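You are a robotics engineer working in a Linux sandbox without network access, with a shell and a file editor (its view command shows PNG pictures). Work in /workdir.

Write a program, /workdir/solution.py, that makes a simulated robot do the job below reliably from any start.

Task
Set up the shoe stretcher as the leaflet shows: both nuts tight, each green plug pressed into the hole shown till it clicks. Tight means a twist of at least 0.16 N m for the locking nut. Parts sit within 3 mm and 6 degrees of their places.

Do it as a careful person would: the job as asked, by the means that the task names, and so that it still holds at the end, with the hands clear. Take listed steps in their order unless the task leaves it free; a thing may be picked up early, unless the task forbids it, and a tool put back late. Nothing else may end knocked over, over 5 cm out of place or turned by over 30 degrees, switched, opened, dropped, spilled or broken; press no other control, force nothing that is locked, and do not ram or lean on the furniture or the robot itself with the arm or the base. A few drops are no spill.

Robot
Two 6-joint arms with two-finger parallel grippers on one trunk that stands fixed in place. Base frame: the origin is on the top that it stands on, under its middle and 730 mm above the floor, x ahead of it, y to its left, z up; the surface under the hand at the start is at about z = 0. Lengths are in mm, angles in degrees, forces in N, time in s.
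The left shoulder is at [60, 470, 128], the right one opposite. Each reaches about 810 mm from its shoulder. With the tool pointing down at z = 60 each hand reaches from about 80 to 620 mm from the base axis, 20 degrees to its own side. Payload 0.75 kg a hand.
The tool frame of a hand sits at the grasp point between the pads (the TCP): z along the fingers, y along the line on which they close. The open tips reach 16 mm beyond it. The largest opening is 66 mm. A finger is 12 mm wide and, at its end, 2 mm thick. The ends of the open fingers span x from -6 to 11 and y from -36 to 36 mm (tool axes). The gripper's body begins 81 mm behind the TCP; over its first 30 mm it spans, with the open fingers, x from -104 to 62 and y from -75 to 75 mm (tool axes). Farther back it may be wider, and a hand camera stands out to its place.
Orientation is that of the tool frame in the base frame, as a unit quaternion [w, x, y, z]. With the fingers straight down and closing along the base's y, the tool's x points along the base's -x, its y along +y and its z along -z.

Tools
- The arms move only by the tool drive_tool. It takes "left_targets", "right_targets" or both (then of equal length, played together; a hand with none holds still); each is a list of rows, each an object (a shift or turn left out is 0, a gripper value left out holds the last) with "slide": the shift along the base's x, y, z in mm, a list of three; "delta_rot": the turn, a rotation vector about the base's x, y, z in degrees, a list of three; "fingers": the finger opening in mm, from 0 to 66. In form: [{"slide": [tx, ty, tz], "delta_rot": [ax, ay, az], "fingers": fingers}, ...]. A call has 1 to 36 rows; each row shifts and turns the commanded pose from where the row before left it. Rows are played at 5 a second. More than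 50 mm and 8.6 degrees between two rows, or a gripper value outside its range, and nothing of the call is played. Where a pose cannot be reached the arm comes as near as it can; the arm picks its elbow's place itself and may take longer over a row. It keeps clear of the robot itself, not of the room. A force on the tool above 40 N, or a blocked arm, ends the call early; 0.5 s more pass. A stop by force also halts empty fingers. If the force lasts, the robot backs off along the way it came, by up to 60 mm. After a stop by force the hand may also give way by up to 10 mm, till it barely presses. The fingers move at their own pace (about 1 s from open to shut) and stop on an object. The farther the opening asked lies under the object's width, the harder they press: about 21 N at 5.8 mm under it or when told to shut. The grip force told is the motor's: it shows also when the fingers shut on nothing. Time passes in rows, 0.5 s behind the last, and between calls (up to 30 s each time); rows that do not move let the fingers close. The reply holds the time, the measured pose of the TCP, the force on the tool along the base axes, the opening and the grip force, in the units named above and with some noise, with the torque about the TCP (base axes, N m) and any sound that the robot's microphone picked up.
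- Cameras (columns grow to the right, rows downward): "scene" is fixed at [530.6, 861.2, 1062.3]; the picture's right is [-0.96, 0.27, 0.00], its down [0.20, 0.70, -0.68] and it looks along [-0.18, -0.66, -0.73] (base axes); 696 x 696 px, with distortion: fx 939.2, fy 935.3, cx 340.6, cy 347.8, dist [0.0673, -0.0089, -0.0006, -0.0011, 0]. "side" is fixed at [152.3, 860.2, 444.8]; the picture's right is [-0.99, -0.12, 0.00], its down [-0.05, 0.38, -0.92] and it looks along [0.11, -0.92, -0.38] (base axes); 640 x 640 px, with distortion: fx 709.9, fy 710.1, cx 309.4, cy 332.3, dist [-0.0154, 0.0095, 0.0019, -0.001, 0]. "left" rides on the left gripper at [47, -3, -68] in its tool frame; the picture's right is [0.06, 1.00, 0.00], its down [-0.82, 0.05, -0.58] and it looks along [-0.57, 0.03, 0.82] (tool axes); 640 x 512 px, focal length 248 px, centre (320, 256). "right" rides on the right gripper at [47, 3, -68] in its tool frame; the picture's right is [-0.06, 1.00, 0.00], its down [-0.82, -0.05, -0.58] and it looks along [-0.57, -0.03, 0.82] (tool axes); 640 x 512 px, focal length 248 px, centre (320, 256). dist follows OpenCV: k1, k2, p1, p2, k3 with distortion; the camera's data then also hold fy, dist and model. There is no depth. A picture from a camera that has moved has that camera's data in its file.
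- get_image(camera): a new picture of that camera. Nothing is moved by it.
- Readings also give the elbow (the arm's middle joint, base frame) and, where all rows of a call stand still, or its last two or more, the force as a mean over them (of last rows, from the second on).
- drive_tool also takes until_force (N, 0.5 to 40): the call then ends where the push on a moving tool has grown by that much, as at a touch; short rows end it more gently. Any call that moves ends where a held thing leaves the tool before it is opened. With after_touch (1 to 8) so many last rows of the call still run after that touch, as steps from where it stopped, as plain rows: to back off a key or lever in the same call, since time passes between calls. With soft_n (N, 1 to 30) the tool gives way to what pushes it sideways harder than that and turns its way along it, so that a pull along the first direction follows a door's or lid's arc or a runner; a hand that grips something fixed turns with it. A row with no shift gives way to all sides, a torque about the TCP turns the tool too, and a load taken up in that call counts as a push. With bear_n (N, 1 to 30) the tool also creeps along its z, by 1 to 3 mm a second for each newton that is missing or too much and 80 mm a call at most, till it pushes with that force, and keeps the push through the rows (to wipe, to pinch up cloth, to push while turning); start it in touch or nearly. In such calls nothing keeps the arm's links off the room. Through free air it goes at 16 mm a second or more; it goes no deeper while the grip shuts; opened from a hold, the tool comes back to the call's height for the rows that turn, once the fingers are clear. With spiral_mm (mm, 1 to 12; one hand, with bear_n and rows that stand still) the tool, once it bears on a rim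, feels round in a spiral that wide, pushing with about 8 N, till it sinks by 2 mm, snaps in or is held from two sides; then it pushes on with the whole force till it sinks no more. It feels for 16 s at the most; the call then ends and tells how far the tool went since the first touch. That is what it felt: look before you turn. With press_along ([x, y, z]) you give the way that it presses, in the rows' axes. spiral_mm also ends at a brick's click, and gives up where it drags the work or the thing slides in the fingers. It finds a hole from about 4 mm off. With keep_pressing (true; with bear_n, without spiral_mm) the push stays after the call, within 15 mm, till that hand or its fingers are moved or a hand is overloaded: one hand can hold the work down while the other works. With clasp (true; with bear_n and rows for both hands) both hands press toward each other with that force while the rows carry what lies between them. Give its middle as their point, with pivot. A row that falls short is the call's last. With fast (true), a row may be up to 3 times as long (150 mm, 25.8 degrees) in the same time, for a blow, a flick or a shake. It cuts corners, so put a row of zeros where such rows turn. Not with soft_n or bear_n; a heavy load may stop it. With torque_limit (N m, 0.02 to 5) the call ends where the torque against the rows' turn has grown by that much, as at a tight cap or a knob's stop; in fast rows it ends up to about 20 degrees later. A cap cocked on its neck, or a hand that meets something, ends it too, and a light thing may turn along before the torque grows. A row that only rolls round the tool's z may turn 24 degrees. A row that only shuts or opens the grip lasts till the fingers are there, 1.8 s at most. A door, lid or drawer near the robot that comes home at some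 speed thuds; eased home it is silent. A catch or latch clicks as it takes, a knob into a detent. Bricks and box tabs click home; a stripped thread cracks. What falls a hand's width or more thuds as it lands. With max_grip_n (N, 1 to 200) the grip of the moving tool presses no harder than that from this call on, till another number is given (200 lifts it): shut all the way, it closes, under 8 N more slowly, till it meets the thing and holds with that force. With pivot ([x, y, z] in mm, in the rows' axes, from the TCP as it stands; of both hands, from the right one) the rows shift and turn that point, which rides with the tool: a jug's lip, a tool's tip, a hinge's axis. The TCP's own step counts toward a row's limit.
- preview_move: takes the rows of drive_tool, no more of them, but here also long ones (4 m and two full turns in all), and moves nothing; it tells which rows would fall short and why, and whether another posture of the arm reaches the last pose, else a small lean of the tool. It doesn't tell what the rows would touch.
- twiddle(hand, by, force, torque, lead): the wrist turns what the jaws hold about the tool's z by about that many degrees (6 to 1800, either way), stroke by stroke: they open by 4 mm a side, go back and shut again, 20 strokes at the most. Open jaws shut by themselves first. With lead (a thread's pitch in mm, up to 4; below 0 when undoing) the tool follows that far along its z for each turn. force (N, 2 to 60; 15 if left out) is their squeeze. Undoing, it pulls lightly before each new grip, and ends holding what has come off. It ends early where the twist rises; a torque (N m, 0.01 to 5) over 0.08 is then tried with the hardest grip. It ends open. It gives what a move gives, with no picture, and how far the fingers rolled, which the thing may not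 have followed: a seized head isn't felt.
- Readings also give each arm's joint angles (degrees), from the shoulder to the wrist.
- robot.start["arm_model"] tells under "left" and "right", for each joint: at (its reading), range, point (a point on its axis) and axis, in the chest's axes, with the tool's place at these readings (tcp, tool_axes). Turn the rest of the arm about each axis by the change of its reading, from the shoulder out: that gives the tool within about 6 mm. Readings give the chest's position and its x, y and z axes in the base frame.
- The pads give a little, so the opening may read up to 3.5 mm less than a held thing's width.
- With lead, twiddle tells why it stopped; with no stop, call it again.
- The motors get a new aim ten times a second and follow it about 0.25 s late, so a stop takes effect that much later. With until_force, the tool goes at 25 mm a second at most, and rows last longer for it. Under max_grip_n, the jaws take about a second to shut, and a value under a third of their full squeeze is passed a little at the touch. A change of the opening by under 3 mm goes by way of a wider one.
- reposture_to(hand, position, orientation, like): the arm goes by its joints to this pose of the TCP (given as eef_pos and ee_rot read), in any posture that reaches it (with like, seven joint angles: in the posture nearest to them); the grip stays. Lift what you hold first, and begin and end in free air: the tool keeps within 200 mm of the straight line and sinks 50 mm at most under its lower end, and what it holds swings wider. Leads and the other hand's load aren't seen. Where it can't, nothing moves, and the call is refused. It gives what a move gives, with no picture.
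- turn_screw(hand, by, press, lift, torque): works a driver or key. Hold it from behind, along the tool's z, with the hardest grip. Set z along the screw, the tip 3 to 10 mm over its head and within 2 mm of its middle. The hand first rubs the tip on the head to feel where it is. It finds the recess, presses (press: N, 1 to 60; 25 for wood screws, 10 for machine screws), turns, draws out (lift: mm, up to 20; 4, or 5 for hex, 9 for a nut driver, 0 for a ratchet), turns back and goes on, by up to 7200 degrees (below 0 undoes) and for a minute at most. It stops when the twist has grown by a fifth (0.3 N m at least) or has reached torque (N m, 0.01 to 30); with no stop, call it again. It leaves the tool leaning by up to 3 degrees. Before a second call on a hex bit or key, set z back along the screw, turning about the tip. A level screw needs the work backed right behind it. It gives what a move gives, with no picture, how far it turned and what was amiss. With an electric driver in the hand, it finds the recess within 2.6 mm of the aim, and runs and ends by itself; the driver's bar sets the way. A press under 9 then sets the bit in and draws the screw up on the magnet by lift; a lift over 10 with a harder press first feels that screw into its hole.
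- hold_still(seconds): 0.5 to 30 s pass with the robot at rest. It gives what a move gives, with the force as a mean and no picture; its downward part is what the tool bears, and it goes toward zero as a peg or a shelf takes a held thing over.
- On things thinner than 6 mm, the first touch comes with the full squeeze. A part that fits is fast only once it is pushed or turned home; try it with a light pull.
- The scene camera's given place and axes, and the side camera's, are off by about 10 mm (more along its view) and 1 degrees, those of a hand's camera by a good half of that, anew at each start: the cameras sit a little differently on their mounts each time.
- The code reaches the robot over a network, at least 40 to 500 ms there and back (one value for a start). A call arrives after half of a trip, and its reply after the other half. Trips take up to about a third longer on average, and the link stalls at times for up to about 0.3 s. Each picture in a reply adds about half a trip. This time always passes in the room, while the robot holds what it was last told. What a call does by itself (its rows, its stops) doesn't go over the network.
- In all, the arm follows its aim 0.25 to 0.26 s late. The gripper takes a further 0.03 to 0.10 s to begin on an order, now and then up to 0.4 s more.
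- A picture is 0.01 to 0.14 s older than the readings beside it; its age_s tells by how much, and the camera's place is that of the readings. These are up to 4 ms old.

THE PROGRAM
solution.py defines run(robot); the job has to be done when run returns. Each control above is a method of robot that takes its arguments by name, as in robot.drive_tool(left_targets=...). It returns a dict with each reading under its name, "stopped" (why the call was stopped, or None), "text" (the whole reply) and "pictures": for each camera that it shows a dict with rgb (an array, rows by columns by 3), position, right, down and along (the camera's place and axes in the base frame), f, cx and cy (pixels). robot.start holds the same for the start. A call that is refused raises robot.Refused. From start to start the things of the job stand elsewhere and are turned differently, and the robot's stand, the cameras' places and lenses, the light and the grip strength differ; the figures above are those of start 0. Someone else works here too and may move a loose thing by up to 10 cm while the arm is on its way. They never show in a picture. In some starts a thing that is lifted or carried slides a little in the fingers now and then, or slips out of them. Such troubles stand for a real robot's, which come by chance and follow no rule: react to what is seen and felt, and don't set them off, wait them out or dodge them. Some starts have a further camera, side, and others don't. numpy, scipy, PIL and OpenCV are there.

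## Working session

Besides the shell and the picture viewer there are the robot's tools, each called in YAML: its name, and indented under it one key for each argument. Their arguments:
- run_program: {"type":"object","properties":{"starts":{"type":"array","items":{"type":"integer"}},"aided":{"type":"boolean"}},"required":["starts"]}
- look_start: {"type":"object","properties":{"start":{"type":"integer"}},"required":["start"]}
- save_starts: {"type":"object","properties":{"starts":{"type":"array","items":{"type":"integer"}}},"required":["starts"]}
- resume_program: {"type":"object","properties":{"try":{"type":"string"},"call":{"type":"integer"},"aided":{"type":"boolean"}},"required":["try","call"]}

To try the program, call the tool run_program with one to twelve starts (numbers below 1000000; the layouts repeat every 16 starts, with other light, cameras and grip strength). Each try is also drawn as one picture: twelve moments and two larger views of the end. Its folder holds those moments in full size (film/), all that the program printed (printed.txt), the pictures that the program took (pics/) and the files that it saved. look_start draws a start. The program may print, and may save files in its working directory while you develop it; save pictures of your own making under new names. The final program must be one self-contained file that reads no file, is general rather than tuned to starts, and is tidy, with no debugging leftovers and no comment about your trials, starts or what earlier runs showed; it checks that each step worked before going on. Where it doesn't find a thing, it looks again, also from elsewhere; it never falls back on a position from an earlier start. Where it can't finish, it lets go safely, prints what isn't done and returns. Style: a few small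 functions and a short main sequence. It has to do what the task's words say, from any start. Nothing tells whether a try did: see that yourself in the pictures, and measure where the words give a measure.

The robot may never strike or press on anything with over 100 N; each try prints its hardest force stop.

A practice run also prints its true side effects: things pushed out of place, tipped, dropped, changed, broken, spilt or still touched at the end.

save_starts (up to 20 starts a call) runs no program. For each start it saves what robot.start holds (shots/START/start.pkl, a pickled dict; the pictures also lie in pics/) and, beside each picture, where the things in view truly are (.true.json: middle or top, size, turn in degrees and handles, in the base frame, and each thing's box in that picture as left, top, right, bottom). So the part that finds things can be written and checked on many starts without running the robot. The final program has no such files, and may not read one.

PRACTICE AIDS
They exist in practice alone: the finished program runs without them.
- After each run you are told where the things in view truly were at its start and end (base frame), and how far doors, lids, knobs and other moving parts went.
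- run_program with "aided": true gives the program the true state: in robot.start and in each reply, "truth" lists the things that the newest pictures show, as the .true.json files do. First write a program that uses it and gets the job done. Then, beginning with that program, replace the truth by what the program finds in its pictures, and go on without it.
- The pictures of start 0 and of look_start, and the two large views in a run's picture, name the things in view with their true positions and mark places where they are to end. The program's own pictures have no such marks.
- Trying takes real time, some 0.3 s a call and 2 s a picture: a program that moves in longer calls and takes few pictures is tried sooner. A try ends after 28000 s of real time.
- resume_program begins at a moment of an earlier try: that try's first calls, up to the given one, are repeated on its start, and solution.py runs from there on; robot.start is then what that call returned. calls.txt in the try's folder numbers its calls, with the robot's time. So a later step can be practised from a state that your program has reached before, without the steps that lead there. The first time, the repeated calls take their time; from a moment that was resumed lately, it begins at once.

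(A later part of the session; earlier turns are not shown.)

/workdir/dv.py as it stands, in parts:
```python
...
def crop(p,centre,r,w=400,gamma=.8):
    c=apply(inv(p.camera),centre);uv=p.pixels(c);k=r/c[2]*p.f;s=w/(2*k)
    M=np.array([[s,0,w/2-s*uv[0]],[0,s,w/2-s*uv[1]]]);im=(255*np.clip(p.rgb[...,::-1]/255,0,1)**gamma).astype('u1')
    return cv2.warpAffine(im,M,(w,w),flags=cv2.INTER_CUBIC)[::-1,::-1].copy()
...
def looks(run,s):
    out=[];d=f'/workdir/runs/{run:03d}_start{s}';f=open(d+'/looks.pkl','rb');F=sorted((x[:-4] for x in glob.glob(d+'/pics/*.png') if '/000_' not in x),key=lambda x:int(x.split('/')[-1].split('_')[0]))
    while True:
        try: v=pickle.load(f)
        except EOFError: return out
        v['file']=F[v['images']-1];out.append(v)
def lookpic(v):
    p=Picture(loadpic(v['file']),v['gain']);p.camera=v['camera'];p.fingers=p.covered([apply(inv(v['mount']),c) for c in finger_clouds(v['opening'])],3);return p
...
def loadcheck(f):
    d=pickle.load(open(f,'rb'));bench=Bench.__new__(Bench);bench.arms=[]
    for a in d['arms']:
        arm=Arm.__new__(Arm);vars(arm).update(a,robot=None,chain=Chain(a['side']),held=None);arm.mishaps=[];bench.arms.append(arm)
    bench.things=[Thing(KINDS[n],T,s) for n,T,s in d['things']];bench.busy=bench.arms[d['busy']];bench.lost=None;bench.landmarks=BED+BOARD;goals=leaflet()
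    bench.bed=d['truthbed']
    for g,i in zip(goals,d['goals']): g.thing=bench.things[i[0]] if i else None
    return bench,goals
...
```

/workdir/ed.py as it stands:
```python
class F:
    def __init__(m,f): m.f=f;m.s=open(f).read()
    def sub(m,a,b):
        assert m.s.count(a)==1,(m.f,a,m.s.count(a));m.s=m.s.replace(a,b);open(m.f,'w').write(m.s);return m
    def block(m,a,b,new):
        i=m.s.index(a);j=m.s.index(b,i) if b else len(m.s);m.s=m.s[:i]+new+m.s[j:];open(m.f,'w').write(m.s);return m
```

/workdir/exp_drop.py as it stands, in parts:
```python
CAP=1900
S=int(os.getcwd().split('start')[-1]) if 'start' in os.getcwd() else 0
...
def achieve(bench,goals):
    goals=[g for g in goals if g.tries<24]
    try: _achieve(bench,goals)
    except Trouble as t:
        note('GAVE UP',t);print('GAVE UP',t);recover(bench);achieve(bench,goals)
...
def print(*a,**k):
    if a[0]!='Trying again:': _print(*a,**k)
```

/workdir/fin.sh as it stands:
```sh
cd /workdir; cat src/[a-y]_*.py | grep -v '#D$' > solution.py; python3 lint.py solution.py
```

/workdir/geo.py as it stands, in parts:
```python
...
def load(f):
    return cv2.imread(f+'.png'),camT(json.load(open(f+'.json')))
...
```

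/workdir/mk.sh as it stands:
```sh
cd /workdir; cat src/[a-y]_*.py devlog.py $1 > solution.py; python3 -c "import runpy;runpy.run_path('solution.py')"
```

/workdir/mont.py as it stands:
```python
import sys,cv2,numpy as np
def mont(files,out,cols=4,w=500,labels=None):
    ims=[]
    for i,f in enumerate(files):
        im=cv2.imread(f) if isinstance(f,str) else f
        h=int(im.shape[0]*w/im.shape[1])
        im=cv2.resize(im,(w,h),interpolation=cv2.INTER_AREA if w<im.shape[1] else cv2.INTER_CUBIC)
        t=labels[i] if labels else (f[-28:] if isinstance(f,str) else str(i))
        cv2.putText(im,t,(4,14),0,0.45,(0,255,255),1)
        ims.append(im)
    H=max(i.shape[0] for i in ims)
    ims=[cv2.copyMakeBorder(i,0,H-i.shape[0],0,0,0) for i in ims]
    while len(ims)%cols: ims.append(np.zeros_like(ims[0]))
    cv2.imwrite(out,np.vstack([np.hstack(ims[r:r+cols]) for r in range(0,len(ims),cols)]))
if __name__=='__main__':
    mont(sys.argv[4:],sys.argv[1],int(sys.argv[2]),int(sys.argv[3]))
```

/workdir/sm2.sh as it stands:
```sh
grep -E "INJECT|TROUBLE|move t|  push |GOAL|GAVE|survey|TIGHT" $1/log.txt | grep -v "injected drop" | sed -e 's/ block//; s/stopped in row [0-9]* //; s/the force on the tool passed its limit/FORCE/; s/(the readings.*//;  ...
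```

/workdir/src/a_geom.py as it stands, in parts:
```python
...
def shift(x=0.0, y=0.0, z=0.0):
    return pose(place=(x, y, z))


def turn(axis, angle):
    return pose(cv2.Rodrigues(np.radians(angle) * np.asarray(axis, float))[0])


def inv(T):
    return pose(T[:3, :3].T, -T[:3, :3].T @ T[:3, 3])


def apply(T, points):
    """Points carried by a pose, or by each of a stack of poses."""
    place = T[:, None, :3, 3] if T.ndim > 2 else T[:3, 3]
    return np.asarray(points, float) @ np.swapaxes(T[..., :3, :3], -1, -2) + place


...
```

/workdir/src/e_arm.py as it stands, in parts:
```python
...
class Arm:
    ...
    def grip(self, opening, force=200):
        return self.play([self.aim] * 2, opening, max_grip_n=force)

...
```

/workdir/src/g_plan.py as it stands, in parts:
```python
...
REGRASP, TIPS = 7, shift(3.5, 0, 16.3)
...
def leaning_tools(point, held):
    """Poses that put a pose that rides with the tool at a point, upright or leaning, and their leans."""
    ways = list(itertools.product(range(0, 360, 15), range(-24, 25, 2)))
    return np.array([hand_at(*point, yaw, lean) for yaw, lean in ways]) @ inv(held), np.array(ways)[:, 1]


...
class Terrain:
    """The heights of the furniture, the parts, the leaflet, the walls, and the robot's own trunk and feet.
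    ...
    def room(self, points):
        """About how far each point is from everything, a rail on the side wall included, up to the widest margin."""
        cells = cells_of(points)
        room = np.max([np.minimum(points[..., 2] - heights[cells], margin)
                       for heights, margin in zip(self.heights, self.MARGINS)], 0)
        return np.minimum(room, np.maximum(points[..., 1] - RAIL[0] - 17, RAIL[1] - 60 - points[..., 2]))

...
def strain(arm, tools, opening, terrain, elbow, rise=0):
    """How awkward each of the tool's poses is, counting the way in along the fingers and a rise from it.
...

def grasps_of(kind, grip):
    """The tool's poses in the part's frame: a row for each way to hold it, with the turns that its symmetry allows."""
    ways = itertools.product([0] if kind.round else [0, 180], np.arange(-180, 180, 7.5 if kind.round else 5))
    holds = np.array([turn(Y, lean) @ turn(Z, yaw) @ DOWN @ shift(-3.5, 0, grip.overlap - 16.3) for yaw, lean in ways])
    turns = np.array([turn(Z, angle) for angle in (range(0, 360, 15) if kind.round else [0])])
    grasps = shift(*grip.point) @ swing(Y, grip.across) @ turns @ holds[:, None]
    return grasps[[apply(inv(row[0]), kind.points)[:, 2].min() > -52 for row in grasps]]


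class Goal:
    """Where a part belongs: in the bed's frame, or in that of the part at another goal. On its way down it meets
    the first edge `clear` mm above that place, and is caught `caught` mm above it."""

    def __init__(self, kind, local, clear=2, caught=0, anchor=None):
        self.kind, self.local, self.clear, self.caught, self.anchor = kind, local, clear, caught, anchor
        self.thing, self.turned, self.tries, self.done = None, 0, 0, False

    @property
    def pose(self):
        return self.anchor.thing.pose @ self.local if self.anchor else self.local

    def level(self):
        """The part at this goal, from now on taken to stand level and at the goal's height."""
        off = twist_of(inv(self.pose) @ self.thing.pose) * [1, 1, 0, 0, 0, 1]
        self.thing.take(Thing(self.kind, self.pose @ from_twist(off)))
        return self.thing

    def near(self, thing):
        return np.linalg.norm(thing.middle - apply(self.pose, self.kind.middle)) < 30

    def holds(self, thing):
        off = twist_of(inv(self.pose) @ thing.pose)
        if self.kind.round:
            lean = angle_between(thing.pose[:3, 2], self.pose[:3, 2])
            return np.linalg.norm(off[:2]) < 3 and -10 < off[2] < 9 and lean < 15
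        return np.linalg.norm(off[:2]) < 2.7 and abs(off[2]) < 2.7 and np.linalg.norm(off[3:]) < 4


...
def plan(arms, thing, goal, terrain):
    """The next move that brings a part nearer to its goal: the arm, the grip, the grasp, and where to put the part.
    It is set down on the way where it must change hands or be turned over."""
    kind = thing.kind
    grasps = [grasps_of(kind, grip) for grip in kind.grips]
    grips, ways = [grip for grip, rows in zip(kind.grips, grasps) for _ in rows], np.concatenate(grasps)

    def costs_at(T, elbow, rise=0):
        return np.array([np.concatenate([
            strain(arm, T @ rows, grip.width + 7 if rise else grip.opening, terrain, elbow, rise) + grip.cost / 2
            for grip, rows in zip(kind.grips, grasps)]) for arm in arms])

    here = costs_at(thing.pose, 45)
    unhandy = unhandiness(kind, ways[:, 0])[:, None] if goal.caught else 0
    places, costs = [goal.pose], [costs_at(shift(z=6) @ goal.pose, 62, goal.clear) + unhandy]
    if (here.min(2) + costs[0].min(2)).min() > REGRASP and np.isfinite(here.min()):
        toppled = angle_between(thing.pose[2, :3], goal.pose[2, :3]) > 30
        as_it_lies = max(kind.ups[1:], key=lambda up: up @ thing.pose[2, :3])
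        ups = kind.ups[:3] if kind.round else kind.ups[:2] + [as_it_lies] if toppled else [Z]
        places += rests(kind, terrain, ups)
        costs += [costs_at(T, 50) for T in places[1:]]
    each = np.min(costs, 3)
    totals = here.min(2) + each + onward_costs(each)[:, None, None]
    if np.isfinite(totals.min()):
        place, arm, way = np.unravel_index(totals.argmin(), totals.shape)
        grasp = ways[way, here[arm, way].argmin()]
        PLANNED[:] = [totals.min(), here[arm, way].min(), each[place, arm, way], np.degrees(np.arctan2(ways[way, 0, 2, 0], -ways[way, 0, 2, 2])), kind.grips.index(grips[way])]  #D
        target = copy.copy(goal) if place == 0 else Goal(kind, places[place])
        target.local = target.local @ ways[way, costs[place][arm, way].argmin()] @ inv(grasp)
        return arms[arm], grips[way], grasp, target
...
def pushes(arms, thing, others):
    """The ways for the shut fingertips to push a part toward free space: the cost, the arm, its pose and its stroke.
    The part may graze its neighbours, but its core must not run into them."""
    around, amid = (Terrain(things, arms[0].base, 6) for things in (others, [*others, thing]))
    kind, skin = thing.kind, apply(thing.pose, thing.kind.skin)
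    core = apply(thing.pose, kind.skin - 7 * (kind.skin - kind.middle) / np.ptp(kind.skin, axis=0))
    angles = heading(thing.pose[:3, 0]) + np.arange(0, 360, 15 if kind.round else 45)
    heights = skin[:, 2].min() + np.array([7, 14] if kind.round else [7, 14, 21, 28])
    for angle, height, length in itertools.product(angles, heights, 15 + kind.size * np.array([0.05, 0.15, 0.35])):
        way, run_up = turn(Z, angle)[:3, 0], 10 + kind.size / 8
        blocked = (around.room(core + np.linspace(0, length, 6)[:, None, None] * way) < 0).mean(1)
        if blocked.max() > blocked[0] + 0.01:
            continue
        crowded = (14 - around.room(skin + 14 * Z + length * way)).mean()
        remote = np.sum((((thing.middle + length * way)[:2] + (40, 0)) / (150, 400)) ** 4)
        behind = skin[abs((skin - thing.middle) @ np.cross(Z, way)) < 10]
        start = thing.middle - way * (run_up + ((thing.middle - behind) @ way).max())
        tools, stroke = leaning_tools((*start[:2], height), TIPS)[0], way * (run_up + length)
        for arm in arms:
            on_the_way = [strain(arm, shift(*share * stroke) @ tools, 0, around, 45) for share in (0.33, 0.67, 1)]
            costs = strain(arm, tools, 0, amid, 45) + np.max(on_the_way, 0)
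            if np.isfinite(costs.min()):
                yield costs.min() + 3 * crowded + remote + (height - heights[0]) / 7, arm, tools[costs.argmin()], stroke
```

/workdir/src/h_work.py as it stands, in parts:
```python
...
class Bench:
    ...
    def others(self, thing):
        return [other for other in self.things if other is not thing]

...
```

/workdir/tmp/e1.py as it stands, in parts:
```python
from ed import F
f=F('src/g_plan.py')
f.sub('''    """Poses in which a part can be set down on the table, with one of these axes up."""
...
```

```bash
cd /workdir && cat > tmp/e3.py <<'E'
from ed import F
f=F('src/g_plan.py')
f.sub('''def grasps_of(kind, grip):''','''@functools.cache
def grasps_of(kind, grip):''')
f.sub('''class Goal:
''','''def grip_costs(arms, kind, T, terrain, elbow, rise=0):
    """How awkward it is to hold a part at a pose: by arm, way to hold it, and turn."""
    return np.array([np.concatenate([
        strain(arm, T @ grasps_of(kind, grip), grip.width + 7 if rise else grip.opening, terrain, elbow, rise)
        + grip.cost / 2 for grip in kind.grips]) for arm in arms])


class Goal:
''')
f.block('''
    def costs_at(''','''    unhandy =''','''    here = grip_costs(arms, kind, thing.pose, terrain, 45)
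''')
f.sub("[costs_at(shift(z=6) @ goal.pose, 62, goal.clear) + unhandy]","[grip_costs(arms, kind, shift(z=6) @ goal.pose, terrain, 62, goal.clear) + unhandy]")
f.sub("[costs_at(T, 50) for T","[grip_costs(arms, kind, T, terrain, 50) for T")
f.block('''    heights = skin[:, 2].min()''',None,'''    for angle, length in itertools.product(angles, 15 + kind.size * np.array([0.05, 0.15, 0.35])):
        way, run_up = turn(Z, angle)[:3, 0], 10 + kind.size / 8
        blocked = (around.room(core + np.linspace(0, length, 6)[:, None, None] * way) < 0).mean(1)
        if blocked.max() > blocked[0] + 0.01:
            continue
        outlook = min(grip_costs(arms, kind, shift(*length * way) @ thing.pose, around, 45).min(), 15)
        outlook += 3 * (14 - around.room(skin + 14 * Z + length * way)).mean()
        outlook += np.sum((((thing.middle + length * way)[:2] + (40, 0)) / (150, 400)) ** 4)
        behind = skin[abs((skin - thing.middle) @ np.cross(Z, way)) < 10]
        start, stroke = thing.middle - way * (run_up + ((thing.middle - behind) @ way).max()), way * (run_up + length)
        heights = np.linspace(skin[:, 2].min() + 7, behind[:, 2].max() - 6, 2 if kind.round else 5)
        for height, arm in itertools.product(heights, arms):
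            tools = leaning_tools((*start[:2], height), TIPS)[0]
            on_the_way = [strain(arm, shift(*share * stroke) @ tools, 0, around, 45) for share in (0.33, 0.67, 1)]
            costs = strain(arm, tools, 0, amid, 45) + np.max(on_the_way, 0)
            if np.isfinite(costs.min()):
                yield costs.min() + outlook + (height - heights[0]) / 7, arm, tools[costs.argmin()], stroke
''')
E
PYTHONPATH=. python3 tmp/e3.py; cat > t105.py <<'E'
from dv import *
for f in sys.argv[1:]:
    bench,goals=loadcheck(f)
    goals=goals[:2]+goals[4:8]
    d=pickle.load(open(f,'rb'))
    for g in goals: g.thing=None
    if d['lost']: continue
    for goal in goals:
        P=[t for t in bench.things if t.kind is goal.kind]
        if not P or goal.holds(P[0]): continue
        thing=P[0];key=(f.split('/')[1],thing.kind.name,*thing.middle.round())
        if key in globals().setdefault('SEEN',set()): continue
        SEEN.add(key)
        if grip_costs(bench.arms,thing.kind,thing.pose,Terrain(bench.others(thing),bench.arms[0].base,6),45).min()<np.inf: continue
        t0=time.time();W=sorted(pushes(bench.arms,thing,bench.others(thing)),key=lambda w:w[0])
        print(f.split('/')[1][9:],f.split('/')[-1][5:-4],thing.kind.name[:-6],thing.middle.round(),'t%.0f'%thing.tilt,'->',[(round(float(w[0])),w[3][:2].round().astype(int).tolist(),int((w[2]@TIPS)[2,3])) for w in W[:2]],'%.0fs'%(time.time()-t0),flush=True)
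E
(python3 t105.py $(ls -v runs/042_start15[5678]/check*.pkl) > o0.txt 2>&1 &  python3 t105.py $(ls -v runs/042_start1{59,61,62,65}/check*.pkl) > o1.txt 2>&1; wait); cat o0.txt o1.txt | sed 's/array//g; s/  */ /g' | cut -c1-150
```

```text
155 142 pale heel [185. 176. 29.] t147 -> [(32, [-19, 52], 52), (35, [-14, 40], 52)] 3s
155 183 pale heel [ -2. 284. 20.] t177 -> [(26, [-41, -37], 19), (26, [-32, -29], 19)] 15s
156 121 dark heel [ 96. -110. 60.] t1 -> [(2, [-56, 1], 46), (2, [-31, -30], 46)] 8s
156 224 dark heel [ 88. -131. 45.] t169 -> [(11, [42, -37], 46), (12, [42, -37], 56)] 5s
156 292 dark heel [ 227. -154. 28.] t89 -> [] 9s
156 304 dark heel [ 65. -141. 46.] t28 -> [(21, [36, 7], 20), (22, [42, 8], 20)] 2s
156 326 dark heel [ 96. -147. 43.] t39 -> [(20, [56, -1], 18), (21, [56, -1], 30)] 3s
156 354 dark heel [ 118. -149. 41.] t34 -> [(20, [43, -4], 17), (20, [43, -4], 29)] 3s
156 935 short dark toe [-52. -91. 77.] t6 -> [(3, [-82, -3], 55), (4, [-58, -2], 55)] 9s
156 961 short dark toe [-27. -90. 77.] t6 -> [(6, [58, -58], 85), (6, [41, -41], 85)] 7s
157 93 pale heel [105. 148. 44.] t39 -> [(19, [56, 1], 20), (20, [56, 1], 31)] 3s
157 148 pale heel [-344. -248. 32.] t92 -> [(35, [7, -36], 18), (35, [7, -36], 5)] 6s
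158 159 dark heel [ 97. -161. 36.] t173 -> [(11, [55, -5], 28), (11, [55, -5], 36)] 8s
158 657 short pale toe [-23. 119. 60.] t45 -> [(17, [-82, 0], 43), (18, [-58, 0], 43)] 6s
158 685 short pale toe [ -0. 119. 59.] t52 -> [(17, [-82, 0], 43), (18, [-46, 0], 43)] 4s
158 833 long dark toe [ -19. -215. 29.] t96 -> [(1, [46, 44], 17), (1, [66, 63], 17)] 5s
159 400 long dark toe [-55. 6. 47.] t92 -> [(20, [62, -11], 35), (20, [62, -11], 35)] 3s
159 424 long dark toe [-25. 5. 50.] t94 -> [(3, [91, -8], 37), (3, [91, -8], 37)] 4s
159 471 long dark toe [16. 8. 47.] t94 -> [(6, [49, 1], 35), (6, [63, 1], 35)] 5s
159 670 short dark toe [-51. -86. 76.] t4 -> [(5, [58, -58], 84), (5, [41, -41], 84)] 11s
159 698 short dark toe [-120. -85. 61.] t17 -> [(7, [33, -32], 37), (7, [33, -32], 37)] 8s
161 766 short dark toe [-46. -94. 77.] t6 -> [(3, [-82, 1], 56), (4, [-58, 1], 56)] 9s
162 542 long pale toe [ -4. 163. 28.] t88 -> [(8, [-46, 44], 41), (9, [-66, 63], 41)] 8s
162 563 short pale toe [192. 319. 33.] t100 -> [(13, [-12, 81], 51), (14, [-9, 57], 51)] 6s
162 657 short pale toe [ -8. 114. 62.] t52 -> [(18, [-82, -1], 46), (18, [-58, 0], 46)] 2s
162 686 short pale toe [191. 319. 33.] t100 -> [(12, [-14, 81], 50), (14, [-10, 57], 50)] 5s
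162 699 short pale toe [146. 95. 33.] t96 -> [(28, [41, -41], 47), (29, [32, -33], 47)] 5s
162 727 short pale toe [-57. 119. 60.] t54 -> [(17, [46, -4], 33), (17, [58, -5], 33)] 4s
165 100 pale heel [180. 223. 26.] t16 -> [(42, [-4, 56], 6), (42, [-4, 56], 16)] 5s
165 110 pale heel [178. 222. 25.] t160 -> [(35, [-8, -55], 34), (35, [-8, -55], 25)] 5s
165 178 pale heel [176. 182. 26.] t161 -> [(37, [-1, -43], 16), (37, [-1, -43], 7)] 4s
165 208 pale heel [175. 153. 27.] t160 -> [(36, [0, -36], 8), (37, [0, -43], 8)] 4s
165 261 pale heel [177. 196. 26.] t161 -> [(37, [0, 36], 7), (37, [0, 43], 7)] 5s
165 335 pale heel [177. 171. 26.] t170 -> [(38, [0, -36], 7), (38, [0, -43], 7)] 5s
165 363 pale heel [175. 150. 27.] t161 -> [(32, [-9, 55], 26), (32, [-9, 55], 36)] 3s
165 434 pale heel [177. 195. 25.] t176 -> [(40, [0, 56], 9), (40, [0, 43], 9)] 6s
165 584 short pale toe [-54. 89. 77.] t5 -> [(4, [-82, 2], 56), (5, [-82, 2], 66)] 13s
165 613 short pale toe [-25. 85. 77.] t4 -> [(6, [60, 56], 86), (6, [82, -2], 55)] 11s
165 764 short dark toe [-50. -90. 76.] t5 -> [(3, [-82, -1], 55), (5, [-82, -1], 65)] 10s
165 792 short dark toe [-92. -85. 71.] t15 -> [(6, [-82, 0], 53), (7, [-82, 0], 69)] 8s
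165 814 short dark toe [-64. -84. 75.] t4 -> [(4, [-82, 3], 54), (4, [56, -60], 77)] 10s
165 840 short dark toe [-41. -82. 76.] t3 -> [(5, [57, -59], 85), (6, [40, -42], 85)] 9s
165 867 short dark toe [-90. -82. 71.] t14 -> [(6, [-82, 0], 53), (7, [58, -58], 73)] 9s
165 891 short dark toe [-119. -83. 62.] t18 -> [(7, [-82, 0], 62), (7, [0, -82], 75)] 7s
```

```bash
cd /workdir && sed -i 's/CAP=1900/CAP=2500/; s/g.tries<24/g.tries<45/' exp_drop.py && sh fin.sh && sh mk.sh exp_drop.py && rm -f STOP && df -h /workdir | tail -1
```

```text
unused globals ['run']
unused attrs []
unused methods []
strain long 30
1686 lines; over 120: 0 max 120
/dev/vda        252G  8.3G   73G  11% /
```

run_program:
  starts: [166,167,168,169,170,171,172,173]
  aided: true

```text
start 166: the program ran to its end; ended at 1044 s after 742 calls; force stops 0; side effects: none; picture: runs/043_start166/film.png
truly, at the start (base frame, mm): long pale toe block middle [380.0, 183.0, 38.0], turned -90.0 degrees; short pale toe block middle [390.0, 262.0, 38.0], turned -90.0 degrees; pale heel block middle [412.0, 350.0, 32.0], turned -90.0 degrees; long dark toe block middle [380.0, -193.0, 38.0], turned -90.0 degrees; short dark toe block middle [455.0, -277.0, 38.0], turned 97.0 degrees; dark heel block middle [412.0, -360.0, 32.0], turned -90.0 degrees; bunion plug middle [178.0, 32.0, 11.0], turned 83.0 degrees; bunion plug middle [164.0, 239.0, 11.0], turned 101.0 degrees; locking nut middle [163.0, 191.0, 8.0], turned 140.0 degrees; bunion plug middle [446.0, -442.0, 11.0], turned -114.0 degrees; bunion plug middle [240.0, -246.0, 26.0], turned 170.0 degrees; locking nut middle [488.0, -382.0, 20.0], turned -71.0 degrees; shoe stretcher bed middle [350.0, -5.0, 53.0],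 turned -90.0 degrees; cream work board middle [350.0, -5.0, 12.0], turned -90.0 degrees; shoe stretcher leaflet middle [633.0, -2.0, 133.0], turned -91.0 degrees
truly, at the end (base frame, mm): long pale toe block middle [290.0, 39.0, 66.0], turned -90.0 degrees; short pale toe block middle [300.0, 94.0, 66.0], turned -89.0 degrees; pale heel block middle [447.0, 67.0, 60.0], turned -90.0 degrees; long dark toe block middle [290.0, -49.0, 66.0], turned -90.0 degrees; short dark toe block middle [301.0, -104.0, 66.0], turned -90.0 degrees; dark heel block middle [448.0, -76.0, 60.0], turned -89.0 degrees; bunion plug middle [178.0, 32.0, 11.0], turned 83.0 degrees; bunion plug middle [164.0, 239.0, 11.0], turned 101.0 degrees; locking nut middle [163.0, 191.0, 8.0], turned 140.0 degrees; bunion plug middle [446.0, -442.0, 11.0], turned -114.0 degrees; bunion plug middle [240.0, -246.0, 26.0], turned 170.0 degrees; locking nut middle [488.0, -382.0, 20.0], turned -71.0 degrees
The shoe stretcher is set up.

start 167: the program ran to its end; ended at 1303 s after 768 calls; force stops 0; side effects: none; picture: runs/043_start167/film.png
truly, at the start (base frame, mm): long pale toe block middle [380.0, 133.0, 38.0], turned -90.0 degrees; short pale toe block middle [490.0, 209.0, 38.0], turned -112.0 degrees; pale heel block middle [412.0, 300.0, 32.0], turned -90.0 degrees; long dark toe block middle [380.0, -243.0, 38.0], turned -90.0 degrees; short dark toe block middle [390.0, -322.0, 38.0], turned -90.0 degrees; dark heel block middle [412.0, -410.0, 32.0], turned -90.0 degrees; bunion plug middle [152.0, 143.0, 11.0], turned -172.0 degrees; bunion plug middle [157.0, 91.0, 11.0], turned 8.0 degrees; locking nut middle [183.0, 187.0, 10.0], turned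 100.0 degrees; bunion plug middle [159.0, -146.0, 11.0], turned 52.0 degrees; bunion plug middle [152.0, -230.0, 11.0], turned -59.0 degrees; locking nut middle [149.0, -345.0, 8.0], turned 155.0 degrees; shoe stretcher bed middle [350.0, -55.0, 53.0], turned -90.0 degrees; cream work board middle [350.0, -55.0, 12.0], turned -90.0 degrees; shoe stretcher leaflet middle [630.0, -55.0, 133.0], turned -90.0 degrees
truly, at the end (base frame, mm): long pale toe block middle [291.0, -11.0, 66.0], turned -90.0 degrees; short pale toe block middle [300.0, 44.0, 66.0], turned -90.0 degrees; pale heel block middle [447.0, 17.0, 60.0], turned -90.0 degrees; long dark toe block middle [290.0, -99.0, 66.0], turned -90.0 degrees; short dark toe block middle [300.0, -154.0, 66.0], turned -90.0 degrees; dark heel block middle [447.0, -126.0, 60.0], turned -90.0 degrees; bunion plug middle [152.0, 143.0, 11.0], turned -172.0 degrees; bunion plug middle [157.0, 91.0, 11.0], turned 8.0 degrees; locking nut middle [183.0, 187.0, 10.0], turned 100.0 degrees; bunion plug middle [159.0, -146.0, 11.0], turned 52.0 degrees; bunion plug middle [152.0, -230.0, 11.0], turned -59.0 degrees; locking nut middle [149.0, -345.0, 8.0], turned 155.0 degrees
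The shoe stretcher is set up.

start 168: the program ran to its end; ended at 1371 s after 820 calls; force stops 0; side effects: none; picture: runs/043_start168/film.png
truly, at the start (base frame, mm): long pale toe block middle [380.0, 133.0, 38.0], turned -90.0 degrees; short pale toe block middle [146.0, 40.0, 26.0], turned -9.0 degrees; pale heel block middle [412.0, 300.0, 32.0], turned -90.0 degrees; long dark toe block middle [380.0, -243.0, 38.0], turned -90.0 degrees; short dark toe block middle [390.0, -322.0, 38.0], turned -90.0 degrees; dark heel block middle [412.0, -410.0, 32.0], turned -90.0 degrees; bunion plug middle [155.0, -47.0, 11.0], turned 82.0 degrees; bunion plug middle [494.0, 318.0, 23.0], turned 136.0 degrees; locking nut middle [481.0, 245.0, 20.0], turned -44.0 degrees; bunion plug middle [161.0, -172.0, 11.0], turned -145.0 degrees; bunion plug middle [293.0, -501.0, 11.0], turned -76.0 degrees; locking nut middle [234.0, -246.0, 20.0], turned -52.0 degrees; shoe stretcher bed middle [350.0, -55.0, 53.0], turned -90.0 degrees; cream work board middle [350.0, -55.0, 12.0], turned -90.0 degrees; shoe stretcher leaflet middle [638.0, -29.0, 133.0], turned -91.0 degrees
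truly, at the end (base frame, mm): long pale toe block middle [289.0, -11.0, 66.0], turned -89.0 degrees; short pale toe block middle [300.0, 45.0, 66.0], turned -90.0 degrees; pale heel block middle [446.0, 17.0, 60.0], turned -90.0 degrees; long dark toe block middle [290.0, -100.0, 66.0], turned -90.0 degrees; short dark toe block middle [300.0, -155.0, 66.0], turned -90.0 degrees; dark heel block middle [447.0, -127.0, 60.0], turned -90.0 degrees; bunion plug middle [155.0, -47.0, 11.0], turned 82.0 degrees; bunion plug middle [494.0, 318.0, 23.0], turned 136.0 degrees; locking nut middle [481.0, 245.0, 20.0], turned -44.0 degrees; bunion plug middle [161.0, -172.0, 11.0], turned -145.0 degrees; bunion plug middle [293.0, -501.0, 11.0], turned -76.0 degrees; locking nut middle [234.0, -246.0, 20.0], turned -52.0 degrees
The shoe stretcher is set up.

start 169: the program ran to its end; ended at 1000 s after 666 calls; force stops 0; side effects: none; picture: runs/043_start169/film.png
truly, at the start (base frame, mm): long pale toe block middle [399.0, 194.0, 38.0], turned 94.0 degrees; short pale toe block middle [390.0, 262.0, 38.0], turned -90.0 degrees; pale heel block middle [412.0, 350.0, 32.0], turned -90.0 degrees; long dark toe block middle [380.0, -193.0, 38.0], turned -90.0 degrees; short dark toe block middle [390.0, -272.0, 38.0], turned -90.0 degrees; dark heel block middle [412.0, -360.0, 32.0], turned -90.0 degrees; bunion plug middle [164.0, 231.0, 11.0], turned 177.0 degrees; bunion plug middle [471.0, 367.0, 23.0], turned 142.0 degrees; locking nut middle [310.0, 350.0, 20.0], turned -90.0 degrees; bunion plug middle [174.0, -52.0, 11.0], turned 172.0 degrees; bunion plug middle [295.0, -505.0, 10.0], turned 28.0 degrees; locking nut middle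 [258.0, -382.0, 20.0], turned 17.0 degrees; shoe stretcher bed middle [350.0, -5.0, 53.0], turned -90.0 degrees; cream work board middle [350.0, -5.0, 12.0], turned -90.0 degrees; shoe stretcher leaflet middle [617.0, -25.0, 133.0], turned -90.0 degrees
truly, at the end (base frame, mm): long pale toe block middle [290.0, 39.0, 66.0], turned -90.0 degrees; short pale toe block middle [300.0, 94.0, 66.0], turned -90.0 degrees; pale heel block middle [447.0, 67.0, 60.0], turned -90.0 degrees; long dark toe block middle [290.0, -50.0, 66.0], turned -90.0 degrees; short dark toe block middle [300.0, -104.0, 66.0], turned -90.0 degrees; dark heel block middle [447.0, -77.0, 60.0], turned -90.0 degrees; bunion plug middle [164.0, 231.0, 11.0], turned 177.0 degrees; bunion plug middle [471.0, 367.0, 23.0], turned 142.0 degrees; locking nut middle [310.0, 350.0, 20.0], turned -90.0 degrees; bunion plug middle [174.0, -52.0, 11.0], turned 172.0 degrees; bunion plug middle [295.0, -505.0, 10.0], turned 28.0 degrees; locking nut middle [258.0, -382.0, 20.0], turned 17.0 degrees
The shoe stretcher is set up.

start 170: the program ran to its end; ended at 1041 s after 737 calls; force stops 0; side effects: none; picture: runs/043_start170/film.png
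truly, at the start (base frame, mm): long pale toe block middle [380.0, 133.0, 38.0], turned -90.0 degrees; short pale toe block middle [390.0, 212.0, 38.0], turned -90.0 degrees; pale heel block middle [412.0, 300.0, 32.0], turned -90.0 degrees; long dark toe block middle [244.0, -235.0, 38.0], turned 83.0 degrees; short dark toe block middle [390.0, -322.0, 38.0], turned -90.0 degrees; dark heel block middle [412.0, -410.0, 32.0], turned -90.0 degrees; bunion plug middle [153.0, 189.0, 11.0], turned -23.0 degrees; bunion plug middle [163.0, -39.0, 11.0], turned 92.0 degrees; locking nut middle [310.0, 300.0, 20.0], turned -90.0 degrees; bunion plug middle [169.0, -75.0, 11.0], turned -158.0 degrees; bunion plug middle [279.0, -418.0, 23.0], turned -115.0 degrees; locking nut middle [489.0, -269.0, 20.0], turned 56.0 degrees; shoe stretcher bed middle [350.0, -55.0, 53.0], turned -90.0 degrees; cream work board middle [350.0, -55.0, 12.0], turned -90.0 degrees; shoe stretcher leaflet middle [630.0, -55.0, 133.0], turned -90.0 degrees
truly, at the end (base frame, mm): long pale toe block middle [290.0, -11.0, 66.0], turned -89.0 degrees; short pale toe block middle [301.0, 44.0, 66.0], turned -90.0 degrees; pale heel block middle [447.0, 17.0, 60.0], turned -90.0 degrees; long dark toe block middle [290.0, -99.0, 66.0], turned -91.0 degrees; short dark toe block middle [301.0, -154.0, 66.0], turned -90.0 degrees; dark heel block middle [448.0, -127.0, 60.0], turned -91.0 degrees; bunion plug middle [153.0, 189.0, 11.0], turned -23.0 degrees; bunion plug middle [163.0, -39.0, 11.0], turned 92.0 degrees; locking nut middle [310.0, 300.0, 20.0], turned -90.0 degrees; bunion plug middle [169.0, -75.0, 11.0], turned -158.0 degrees; bunion plug middle [279.0, -418.0, 23.0],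 turned -115.0 degrees; locking nut middle [492.0, -273.0, 20.0], turned 58.0 degrees
The shoe stretcher is set up.

start 171: the program crashed; ended at 2506 s after 874 calls; force stops 0; side effects: none; picture: runs/043_start171/film.png
truly, at the start (base frame, mm): long pale toe block middle [380.0, 133.0, 38.0], turned -90.0 degrees; short pale toe block middle [154.0, -74.0, 26.0], turned -16.0 degrees; pale heel block middle [412.0, 300.0, 32.0], turned -90.0 degrees; long dark toe block middle [380.0, -243.0, 38.0], turned -90.0 degrees; short dark toe block middle [390.0, -322.0, 38.0], turned -90.0 degrees; dark heel block middle [412.0, -410.0, 32.0], turned -90.0 degrees; bunion plug middle [148.0, 116.0, 11.0], turned -89.0 degrees; bunion plug middle [258.0, 149.0, 23.0], turned 119.0 degrees; locking nut middle [155.0, 47.0, 8.0], turned -3.0 degrees; bunion plug middle [243.0, -423.0, 23.0], turned 21.0 degrees; bunion plug middle [129.0, -289.0, 9.0], turned -128.0 degrees; locking nut middle [333.0, -376.0, 20.0], turned 92.0 degrees; shoe stretcher bed middle [350.0, -55.0, 53.0], turned -90.0 degrees; cream work board middle [350.0, -55.0, 12.0], turned -90.0 degrees; shoe stretcher leaflet middle [638.0, -47.0, 133.0], turned -91.0 degrees
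truly, at the end (base frame, mm): long pale toe block middle [380.0, 133.0, 38.0], turned -90.0 degrees; short pale toe block middle [154.0, -74.0, 26.0], turned -16.0 degrees; pale heel block middle [528.0, 110.0, 31.0], turned -169.0 degrees; long dark toe block middle [380.0, -243.0, 38.0], turned -90.0 degrees; short dark toe block middle [390.0, -322.0, 38.0], turned -90.0 degrees; dark heel block middle [412.0, -410.0, 32.0], turned -90.0 degrees; bunion plug middle [148.0, 116.0, 11.0], turned -89.0 degrees; bunion plug middle [258.0, 149.0, 23.0], turned 119.0 degrees; locking nut middle [155.0, 47.0, 8.0], turned -3.0 degrees; bunion plug middle [243.0, -423.0, 23.0], turned 21.0 degrees; bunion plug middle [129.0, -289.0, 9.0], turned -128.0 degrees; locking nut middle [333.0, -376.0, 20.0], turned 92.0 degrees
Giving up: dev cap
Traceback (most recent call last):
  File "solution.py", line 1727, in run
    stand_clear(bench)
    ~~~~~~~~~~~^^^^^^^
  File "solution.py", line 1710, in stand_clear
    step(bench)
    ~~~~^^^^^^^
  File "solution.py", line 1502, in recover
    arm.rest()
    ~~~~~~~~^^
  File "solution.py", line 618, in rest
    self.read(self.robot.reposture_to(hand=self.name, position=list(tool[:3, 3]), orientation=list(quaternion),
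              ~~~~~~~~~~~~~~~~~~~~~~~^^^^^^^^^^^^^^^^^^^^^^^^^^^^^^^^^^^^^^^^^^^^^^^^^^^^^^^^^^^^^^^^^^^^^^^^^^
  File "solution.py", line 1771, in call
    if m.t>CAP or os.path.exists('/workdir/STOP'): raise TimeoutError('dev cap')
                                                   ^^^^^^^^^^^^^^^^^^^^^^^^^^^^^
TimeoutError: dev cap

start 172: the program ran to its end; ended at 1274 s after 639 calls; force stops 0; side effects: none; picture: runs/043_start172/film.png
truly, at the start (base frame, mm): long pale toe block middle [380.0, 133.0, 38.0], turned -90.0 degrees; short pale toe block middle [390.0, 212.0, 38.0], turned -90.0 degrees; pale heel block middle [412.0, 300.0, 32.0], turned -90.0 degrees; long dark toe block middle [380.0, -243.0, 38.0], turned -90.0 degrees; short dark toe block middle [501.0, -346.0, 38.0], turned 9.0 degrees; dark heel block middle [412.0, -410.0, 32.0], turned -90.0 degrees; bunion plug middle [245.0, 113.0, 23.0], turned 14.0 degrees; bunion plug middle [164.0, 176.0, 11.0], turned 95.0 degrees; locking nut middle [177.0, 129.0, 14.0], turned 87.0 degrees; bunion plug middle [427.0, -494.0, 11.0], turned -121.0 degrees; bunion plug middle [245.0, -392.0, 23.0], turned 56.0 degrees; locking nut middle [341.0, -443.0, 20.0], turned -118.0 degrees; shoe stretcher bed middle [350.0, -55.0, 53.0], turned -90.0 degrees; cream work board middle [350.0, -55.0, 12.0], turned -90.0 degrees; shoe stretcher leaflet middle [625.0, -49.0, 133.0], turned -90.0 degrees
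truly, at the end (base frame, mm): long pale toe block middle [290.0, -11.0, 66.0], turned -90.0 degrees; short pale toe block middle [300.0, 46.0, 66.0], turned -90.0 degrees; pale heel block middle [448.0, 17.0, 60.0], turned -90.0 degrees; long dark toe block middle [290.0, -98.0, 66.0], turned -90.0 degrees; short dark toe block middle [301.0, -154.0, 66.0], turned -90.0 degrees; dark heel block middle [447.0, -126.0, 60.0], turned -90.0 degrees; bunion plug middle [245.0, 113.0, 23.0], turned 14.0 degrees; bunion plug middle [164.0, 176.0, 11.0], turned 95.0 degrees; locking nut middle [177.0, 129.0, 14.0], turned 87.0 degrees; bunion plug middle [427.0, -494.0, 11.0], turned -121.0 degrees; bunion plug middle [245.0, -392.0, 23.0], turned 56.0 degrees; locking nut middle [341.0, -443.0, 20.0], turned -118.0 degrees
The shoe stretcher is set up.

start 173: the program ran to its end; ended at 946 s after 580 calls; force stops 0; side effects: none; picture: runs/043_start173/film.png
truly, at the start (base frame, mm): long pale toe block middle [380.0, 83.0, 38.0], turned -90.0 degrees; short pale toe block middle [390.0, 162.0, 38.0], turned -90.0 degrees; pale heel block middle [412.0, 250.0, 32.0], turned -90.0 degrees; long dark toe block middle [413.0, -290.0, 38.0], turned -96.0 degrees; short dark toe block middle [390.0, -372.0, 38.0], turned -90.0 degrees; dark heel block middle [412.0, -460.0, 32.0], turned -90.0 degrees; bunion plug middle [206.0, 57.0, 23.0], turned 13.0 degrees; bunion plug middle [157.0, 145.0, 11.0], turned -14.0 degrees; locking nut middle [310.0, 250.0, 20.0], turned -90.0 degrees; bunion plug middle [287.0, -538.0, 11.0], turned -40.0 degrees; bunion plug middle [157.0, -183.0, 11.0], turned 23.0 degrees; locking nut middle [207.0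, -475.0, 20.0], turned 149.0 degrees; shoe stretcher bed middle [350.0, -105.0, 53.0], turned -90.0 degrees; cream work board middle [350.0, -105.0, 12.0], turned -90.0 degrees; shoe stretcher leaflet middle [632.0, -81.0, 133.0], turned -91.0 degrees
truly, at the end (base frame, mm): long pale toe block middle [289.0, -61.0, 66.0], turned -90.0 degrees; short pale toe block middle [299.0, -5.0, 66.0], turned -90.0 degrees; pale heel block middle [446.0, -33.0, 60.0], turned -90.0 degrees; long dark toe block middle [290.0, -149.0, 66.0], turned -90.0 degrees; short dark toe block middle [299.0, -205.0, 66.0], turned -90.0 degrees; dark heel block middle [447.0, -177.0, 60.0], turned -90.0 degrees; bunion plug middle [206.0, 57.0, 23.0], turned 13.0 degrees; bunion plug middle [157.0, 145.0, 11.0], turned -14.0 degrees; locking nut middle [310.0, 250.0, 20.0], turned -90.0 degrees; bunion plug middle [287.0, -538.0, 11.0], turned -40.0 degrees; bunion plug middle [157.0, -183.0, 11.0], turned 23.0 degrees; locking nut middle [207.0, -475.0, 20.0], turned 149.0 degrees; shoe stretcher bed middle [350.0, -105.0, 53.0], turned -90.0 degrees; cream work board middle [350.0, -105.0, 12.0], turned -90.0 degrees
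The shoe stretcher is set up.
```

```bash
cd /workdir && cp -r src src_bak18; sh sm2.sh runs/043_start171 110 | grep -v "\[\]\|TROUBLE the pale heel cannot" | head -24; cat > tmp/v1.py <<'E'
from dv import *
L=looks(43,171);ims=[]
for v in L[25:]:
    t=[t for t in v['truth'] or [] if t['name']=='pale heel block']
    if not t: continue
    c=apply(inv(v['bed']),t[0]['centre'])
    if np.linalg.norm(v['camera'][:3,3]-c)<215 and c[0]>160:
        ims.append(crop(lookpic(v),c,75,400));print(v['n'],c.round(),t[0]['tilt'],t[0]['yaw'])
    if len(ims)==6: break
cv2.imwrite('tmp/v1.png',np.vstack([np.hstack(ims[:3]),np.hstack(ims[3:6])]))
print([t for t in L[3]['truth'] if 'leaflet' in t['name']])
E
PYTHONPATH=. python3 tmp/v1.py
```

```text
survey 0 [('dark heel', 62, -355, 31, 1, 0.87), ('short dark toe block', 39, -267, 38, 0, 0.97), ('long dark 
move t106 pale heel left [ 2.8 0.6 2.2 15. 0. ] [ 62. 356. 32.] -> [95. 72. 40.] tilt 2
INJECT pale heel swing [123. 165. 138.]
survey 2 [('pale heel', 180, 139, 24, 164, 0.7)]
TROUBLE the pale heel is not where it was
survey 2 [('pale heel', 185, 141, 17, 167, 0.64)]
TROUBLE the pale heel is not where it was
survey 2 [('pale heel', 181, 139, 22, 163, 0.69)]
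TROUBLE the pale heel is not where it was
survey 0 [('dark heel', 62, -355, 31, 1, 0.87), ('short dark toe block', 39, -267, 38, 0, 0.97), ('long dark 
TIGHT ROUTE 458 [0 0] [ 163. -449. 263.] [ -51. -496. 260.]
survey 1 [('dark heel', 62, -355, 31, 1, 0.87), ('short dark toe block', 39, -267, 38, 0, 0.97), ('long dark 
push pale heel left 33.2 [179. 148. 35.] [-28. -48. 0.] z [ 0.1 -0.18 -0.98] y [0.87 0.5 0. ]
survey 2 [('pale heel', 182, 140, 23, 164, 0.64)]
push pale heel left 38.1 [179. 140. 30.] [-12. 41. 0.] z [ 0.19 -0.32 -0.93] y [-0.87 -0.5 0. ]
survey 0 [('pale heel', 179, 162, 29, 101, 0.77)]
push pale heel left 24.0 [177. 166. 35.] [-29. 48. 0.] z [ 0.41 -0. -0.91] y [-0. -1. 0.]
survey 2 [('pale heel', 184, 181, 38, 94, 0.68)]
TROUBLE the pale heel is not where it was
survey 1 [('pale heel', 181, 181, 42, 96, 0.78)]
move t1376 pale heel left [ 32.2 5.9 1.3 115. 3. ] [181. 181. 40.] -> [ -0. 296. 43.] tilt 96
TROUBLE the pale heel is not where it was
survey 1 [('pale heel', 182, 181, 40, 96, 0.88)]
move t1469 pale heel left [ 35. 7. 2. -99.9 3. ] [183. 180. 44.] -> [ 20. 280. 43.] tilt 96Traceback (most recent call last):
  File "/workdir/tmp/v1.py", line 1, in <module>
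    from dv import *
  File "/workdir/dv.py", line 4, in <module>
    for _f in sorted(glob.glob('/workdir/src/[a-y]_*.py')): exec(compile(open(_f).read(),_f,'exec'))
                                                            ~~~~^^^^^^^^^^^^^^^^^^^^^^^^^^^^^^^^^^^^
  File "/workdir/src/a_geom.py", line 12, in <module>
    import cv2
ModuleNotFoundError: No module named 'cv2'
```

View /workdir/tmp/v1.png

```text
The path /workdir/tmp/v1.png does not exist. Please provide a valid path.
```

View /workdir/tmp/v1.png

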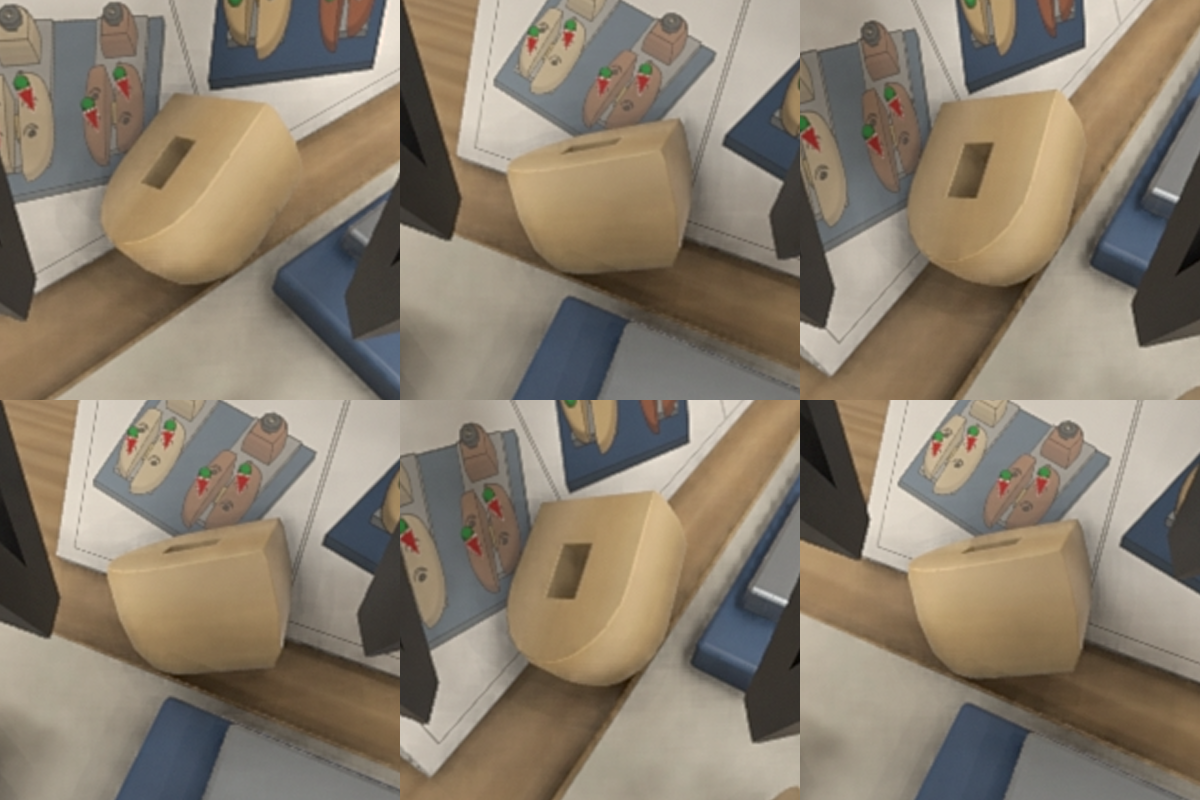

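```bash
cd /workdir && for f in runs/0[0-4]*/log.txt; do if ! grep -q INJECT $f; then grep -n -m3 -E "TROUBLE.*(slipped|left the|leaves|held)" $f | while IFS=: read n rest; do echo "$(echo $f | cut -d/ -f2) $(head -$n $f | grep 'move t' | tail -1 | sed 's/.*move t[0-9]* //; s/ block//; s/\[[^]]*\]//' | tr -s ' ' | cut -c1-60) => $(tail -n +$n $f | grep -m1 -E 'survey [0-9] \[\(' | sed 's/ block//; s/\.0,/,/g' | cut -c1-64)"; done; fi; done | head -40; grep -h -c "Trying again" runs/041*/printed.txt | tr '\n' ' '; grep -h "Trying" runs/041*/printed.txt | sort | uniq -c | sort -rn | cut -c1-150 | head
```

```text
021_start52 long dark toe right [ 95. -178. 37.] -> [ 10. -63. 40.] tilt =>   survey 0 [('long dark toe', 84, -179, 37, 0.95)]
023_start58 short dark toe right [ 39. -267. 38.] -> [ 10. -81. 40.] til =>   survey 0 [('short dark toe', 38, -271, 37, 0, 1.02)]
026_start75 long pale toe left [ 29. 188. 37.] -> [10. 63. 40.] tilt 0 =>   survey 0 [('long pale toe', 21, 190, 38, 0, 0.93)]
026_start75 long dark toe right [ 29. -188. 38.] -> [ 10. -63. 40.] tilt =>   survey 0 [('long dark toe', 7, -196, 37, 1, 0.98)]
027_start86 dark heel right [ 62. -355. 31.] -> [ 95. -72. 40.] tilt 1 =>   survey 0 [('dark heel', 77, -354, 30, 0, 0.94)]
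028_start103 locking nut left [-167. 242. 11.] -> [95. 72. 87.] tilt 21 => 
028_start107 locking nut left [-197. 101. 9.] -> [95. 72. 87.] tilt 0 =>   survey 0 [('long dark toe', 52, -209, 38, 0, 1.05)]
036_start129 short dark toe right [ 55. -267. 37.] -> [ 10. -81. 40.] til =>   survey 0 [('short dark toe', 52, -316, 29, 89, 0.95)]
036_start131 short pale toe left [-198. 183. 33.] -> [10. 81. 40.] tilt 7 =>   survey 0 [('short pale toe', -204, 192, 33, 5, 1.01)]
037_start129 dark heel right [ 62. -356. 31.] -> [ 95. -72. 40.] tilt 1 =>   survey 0 [('dark heel', 72, -349, 30, 0, 0.91)]
039_start135 short dark toe right [ 40. -267. 37.] -> [ 10. -81. 40.] til =>   survey 0 [('short dark toe', 13, -264, 37, 1, 1.02)]
039_start500 long dark toe right [ 94. -177. 38.] -> [ 10. -63. 40.] tilt =>   survey 0 [('long dark toe', 88, -179, 37, 0, 1.01)]
039_start500 short dark toe right [-210. -140. 26.] -> [ 10. -81. 40.] ti =>   survey 0 [('short dark toe', -210, -109, 27, 0, 1.01)]
2 2 1 3 1 2 0 0 2 0 0 12      11 Trying again: the long dark toe block cannot be gripped
      2 Trying again: the plug is not where it was
      2 Trying again: the pale heel block is not where it was
      2 Trying again: the locking nut is not where it was
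      1 Trying again: the short pale toe block cannot be gripped
      1 Trying again: the plug has moved
      1 Trying again: the long dark toe block slipped out
      1 Trying again: the locking nut has moved
      1 Trying again: stopped in row 8 (left hand): the held thing left the tool; the commanded pose is now the measured one
      1 Trying again: stopped in row 21 (right hand): the held thing left the tool; the commanded pose is now the measured one
```

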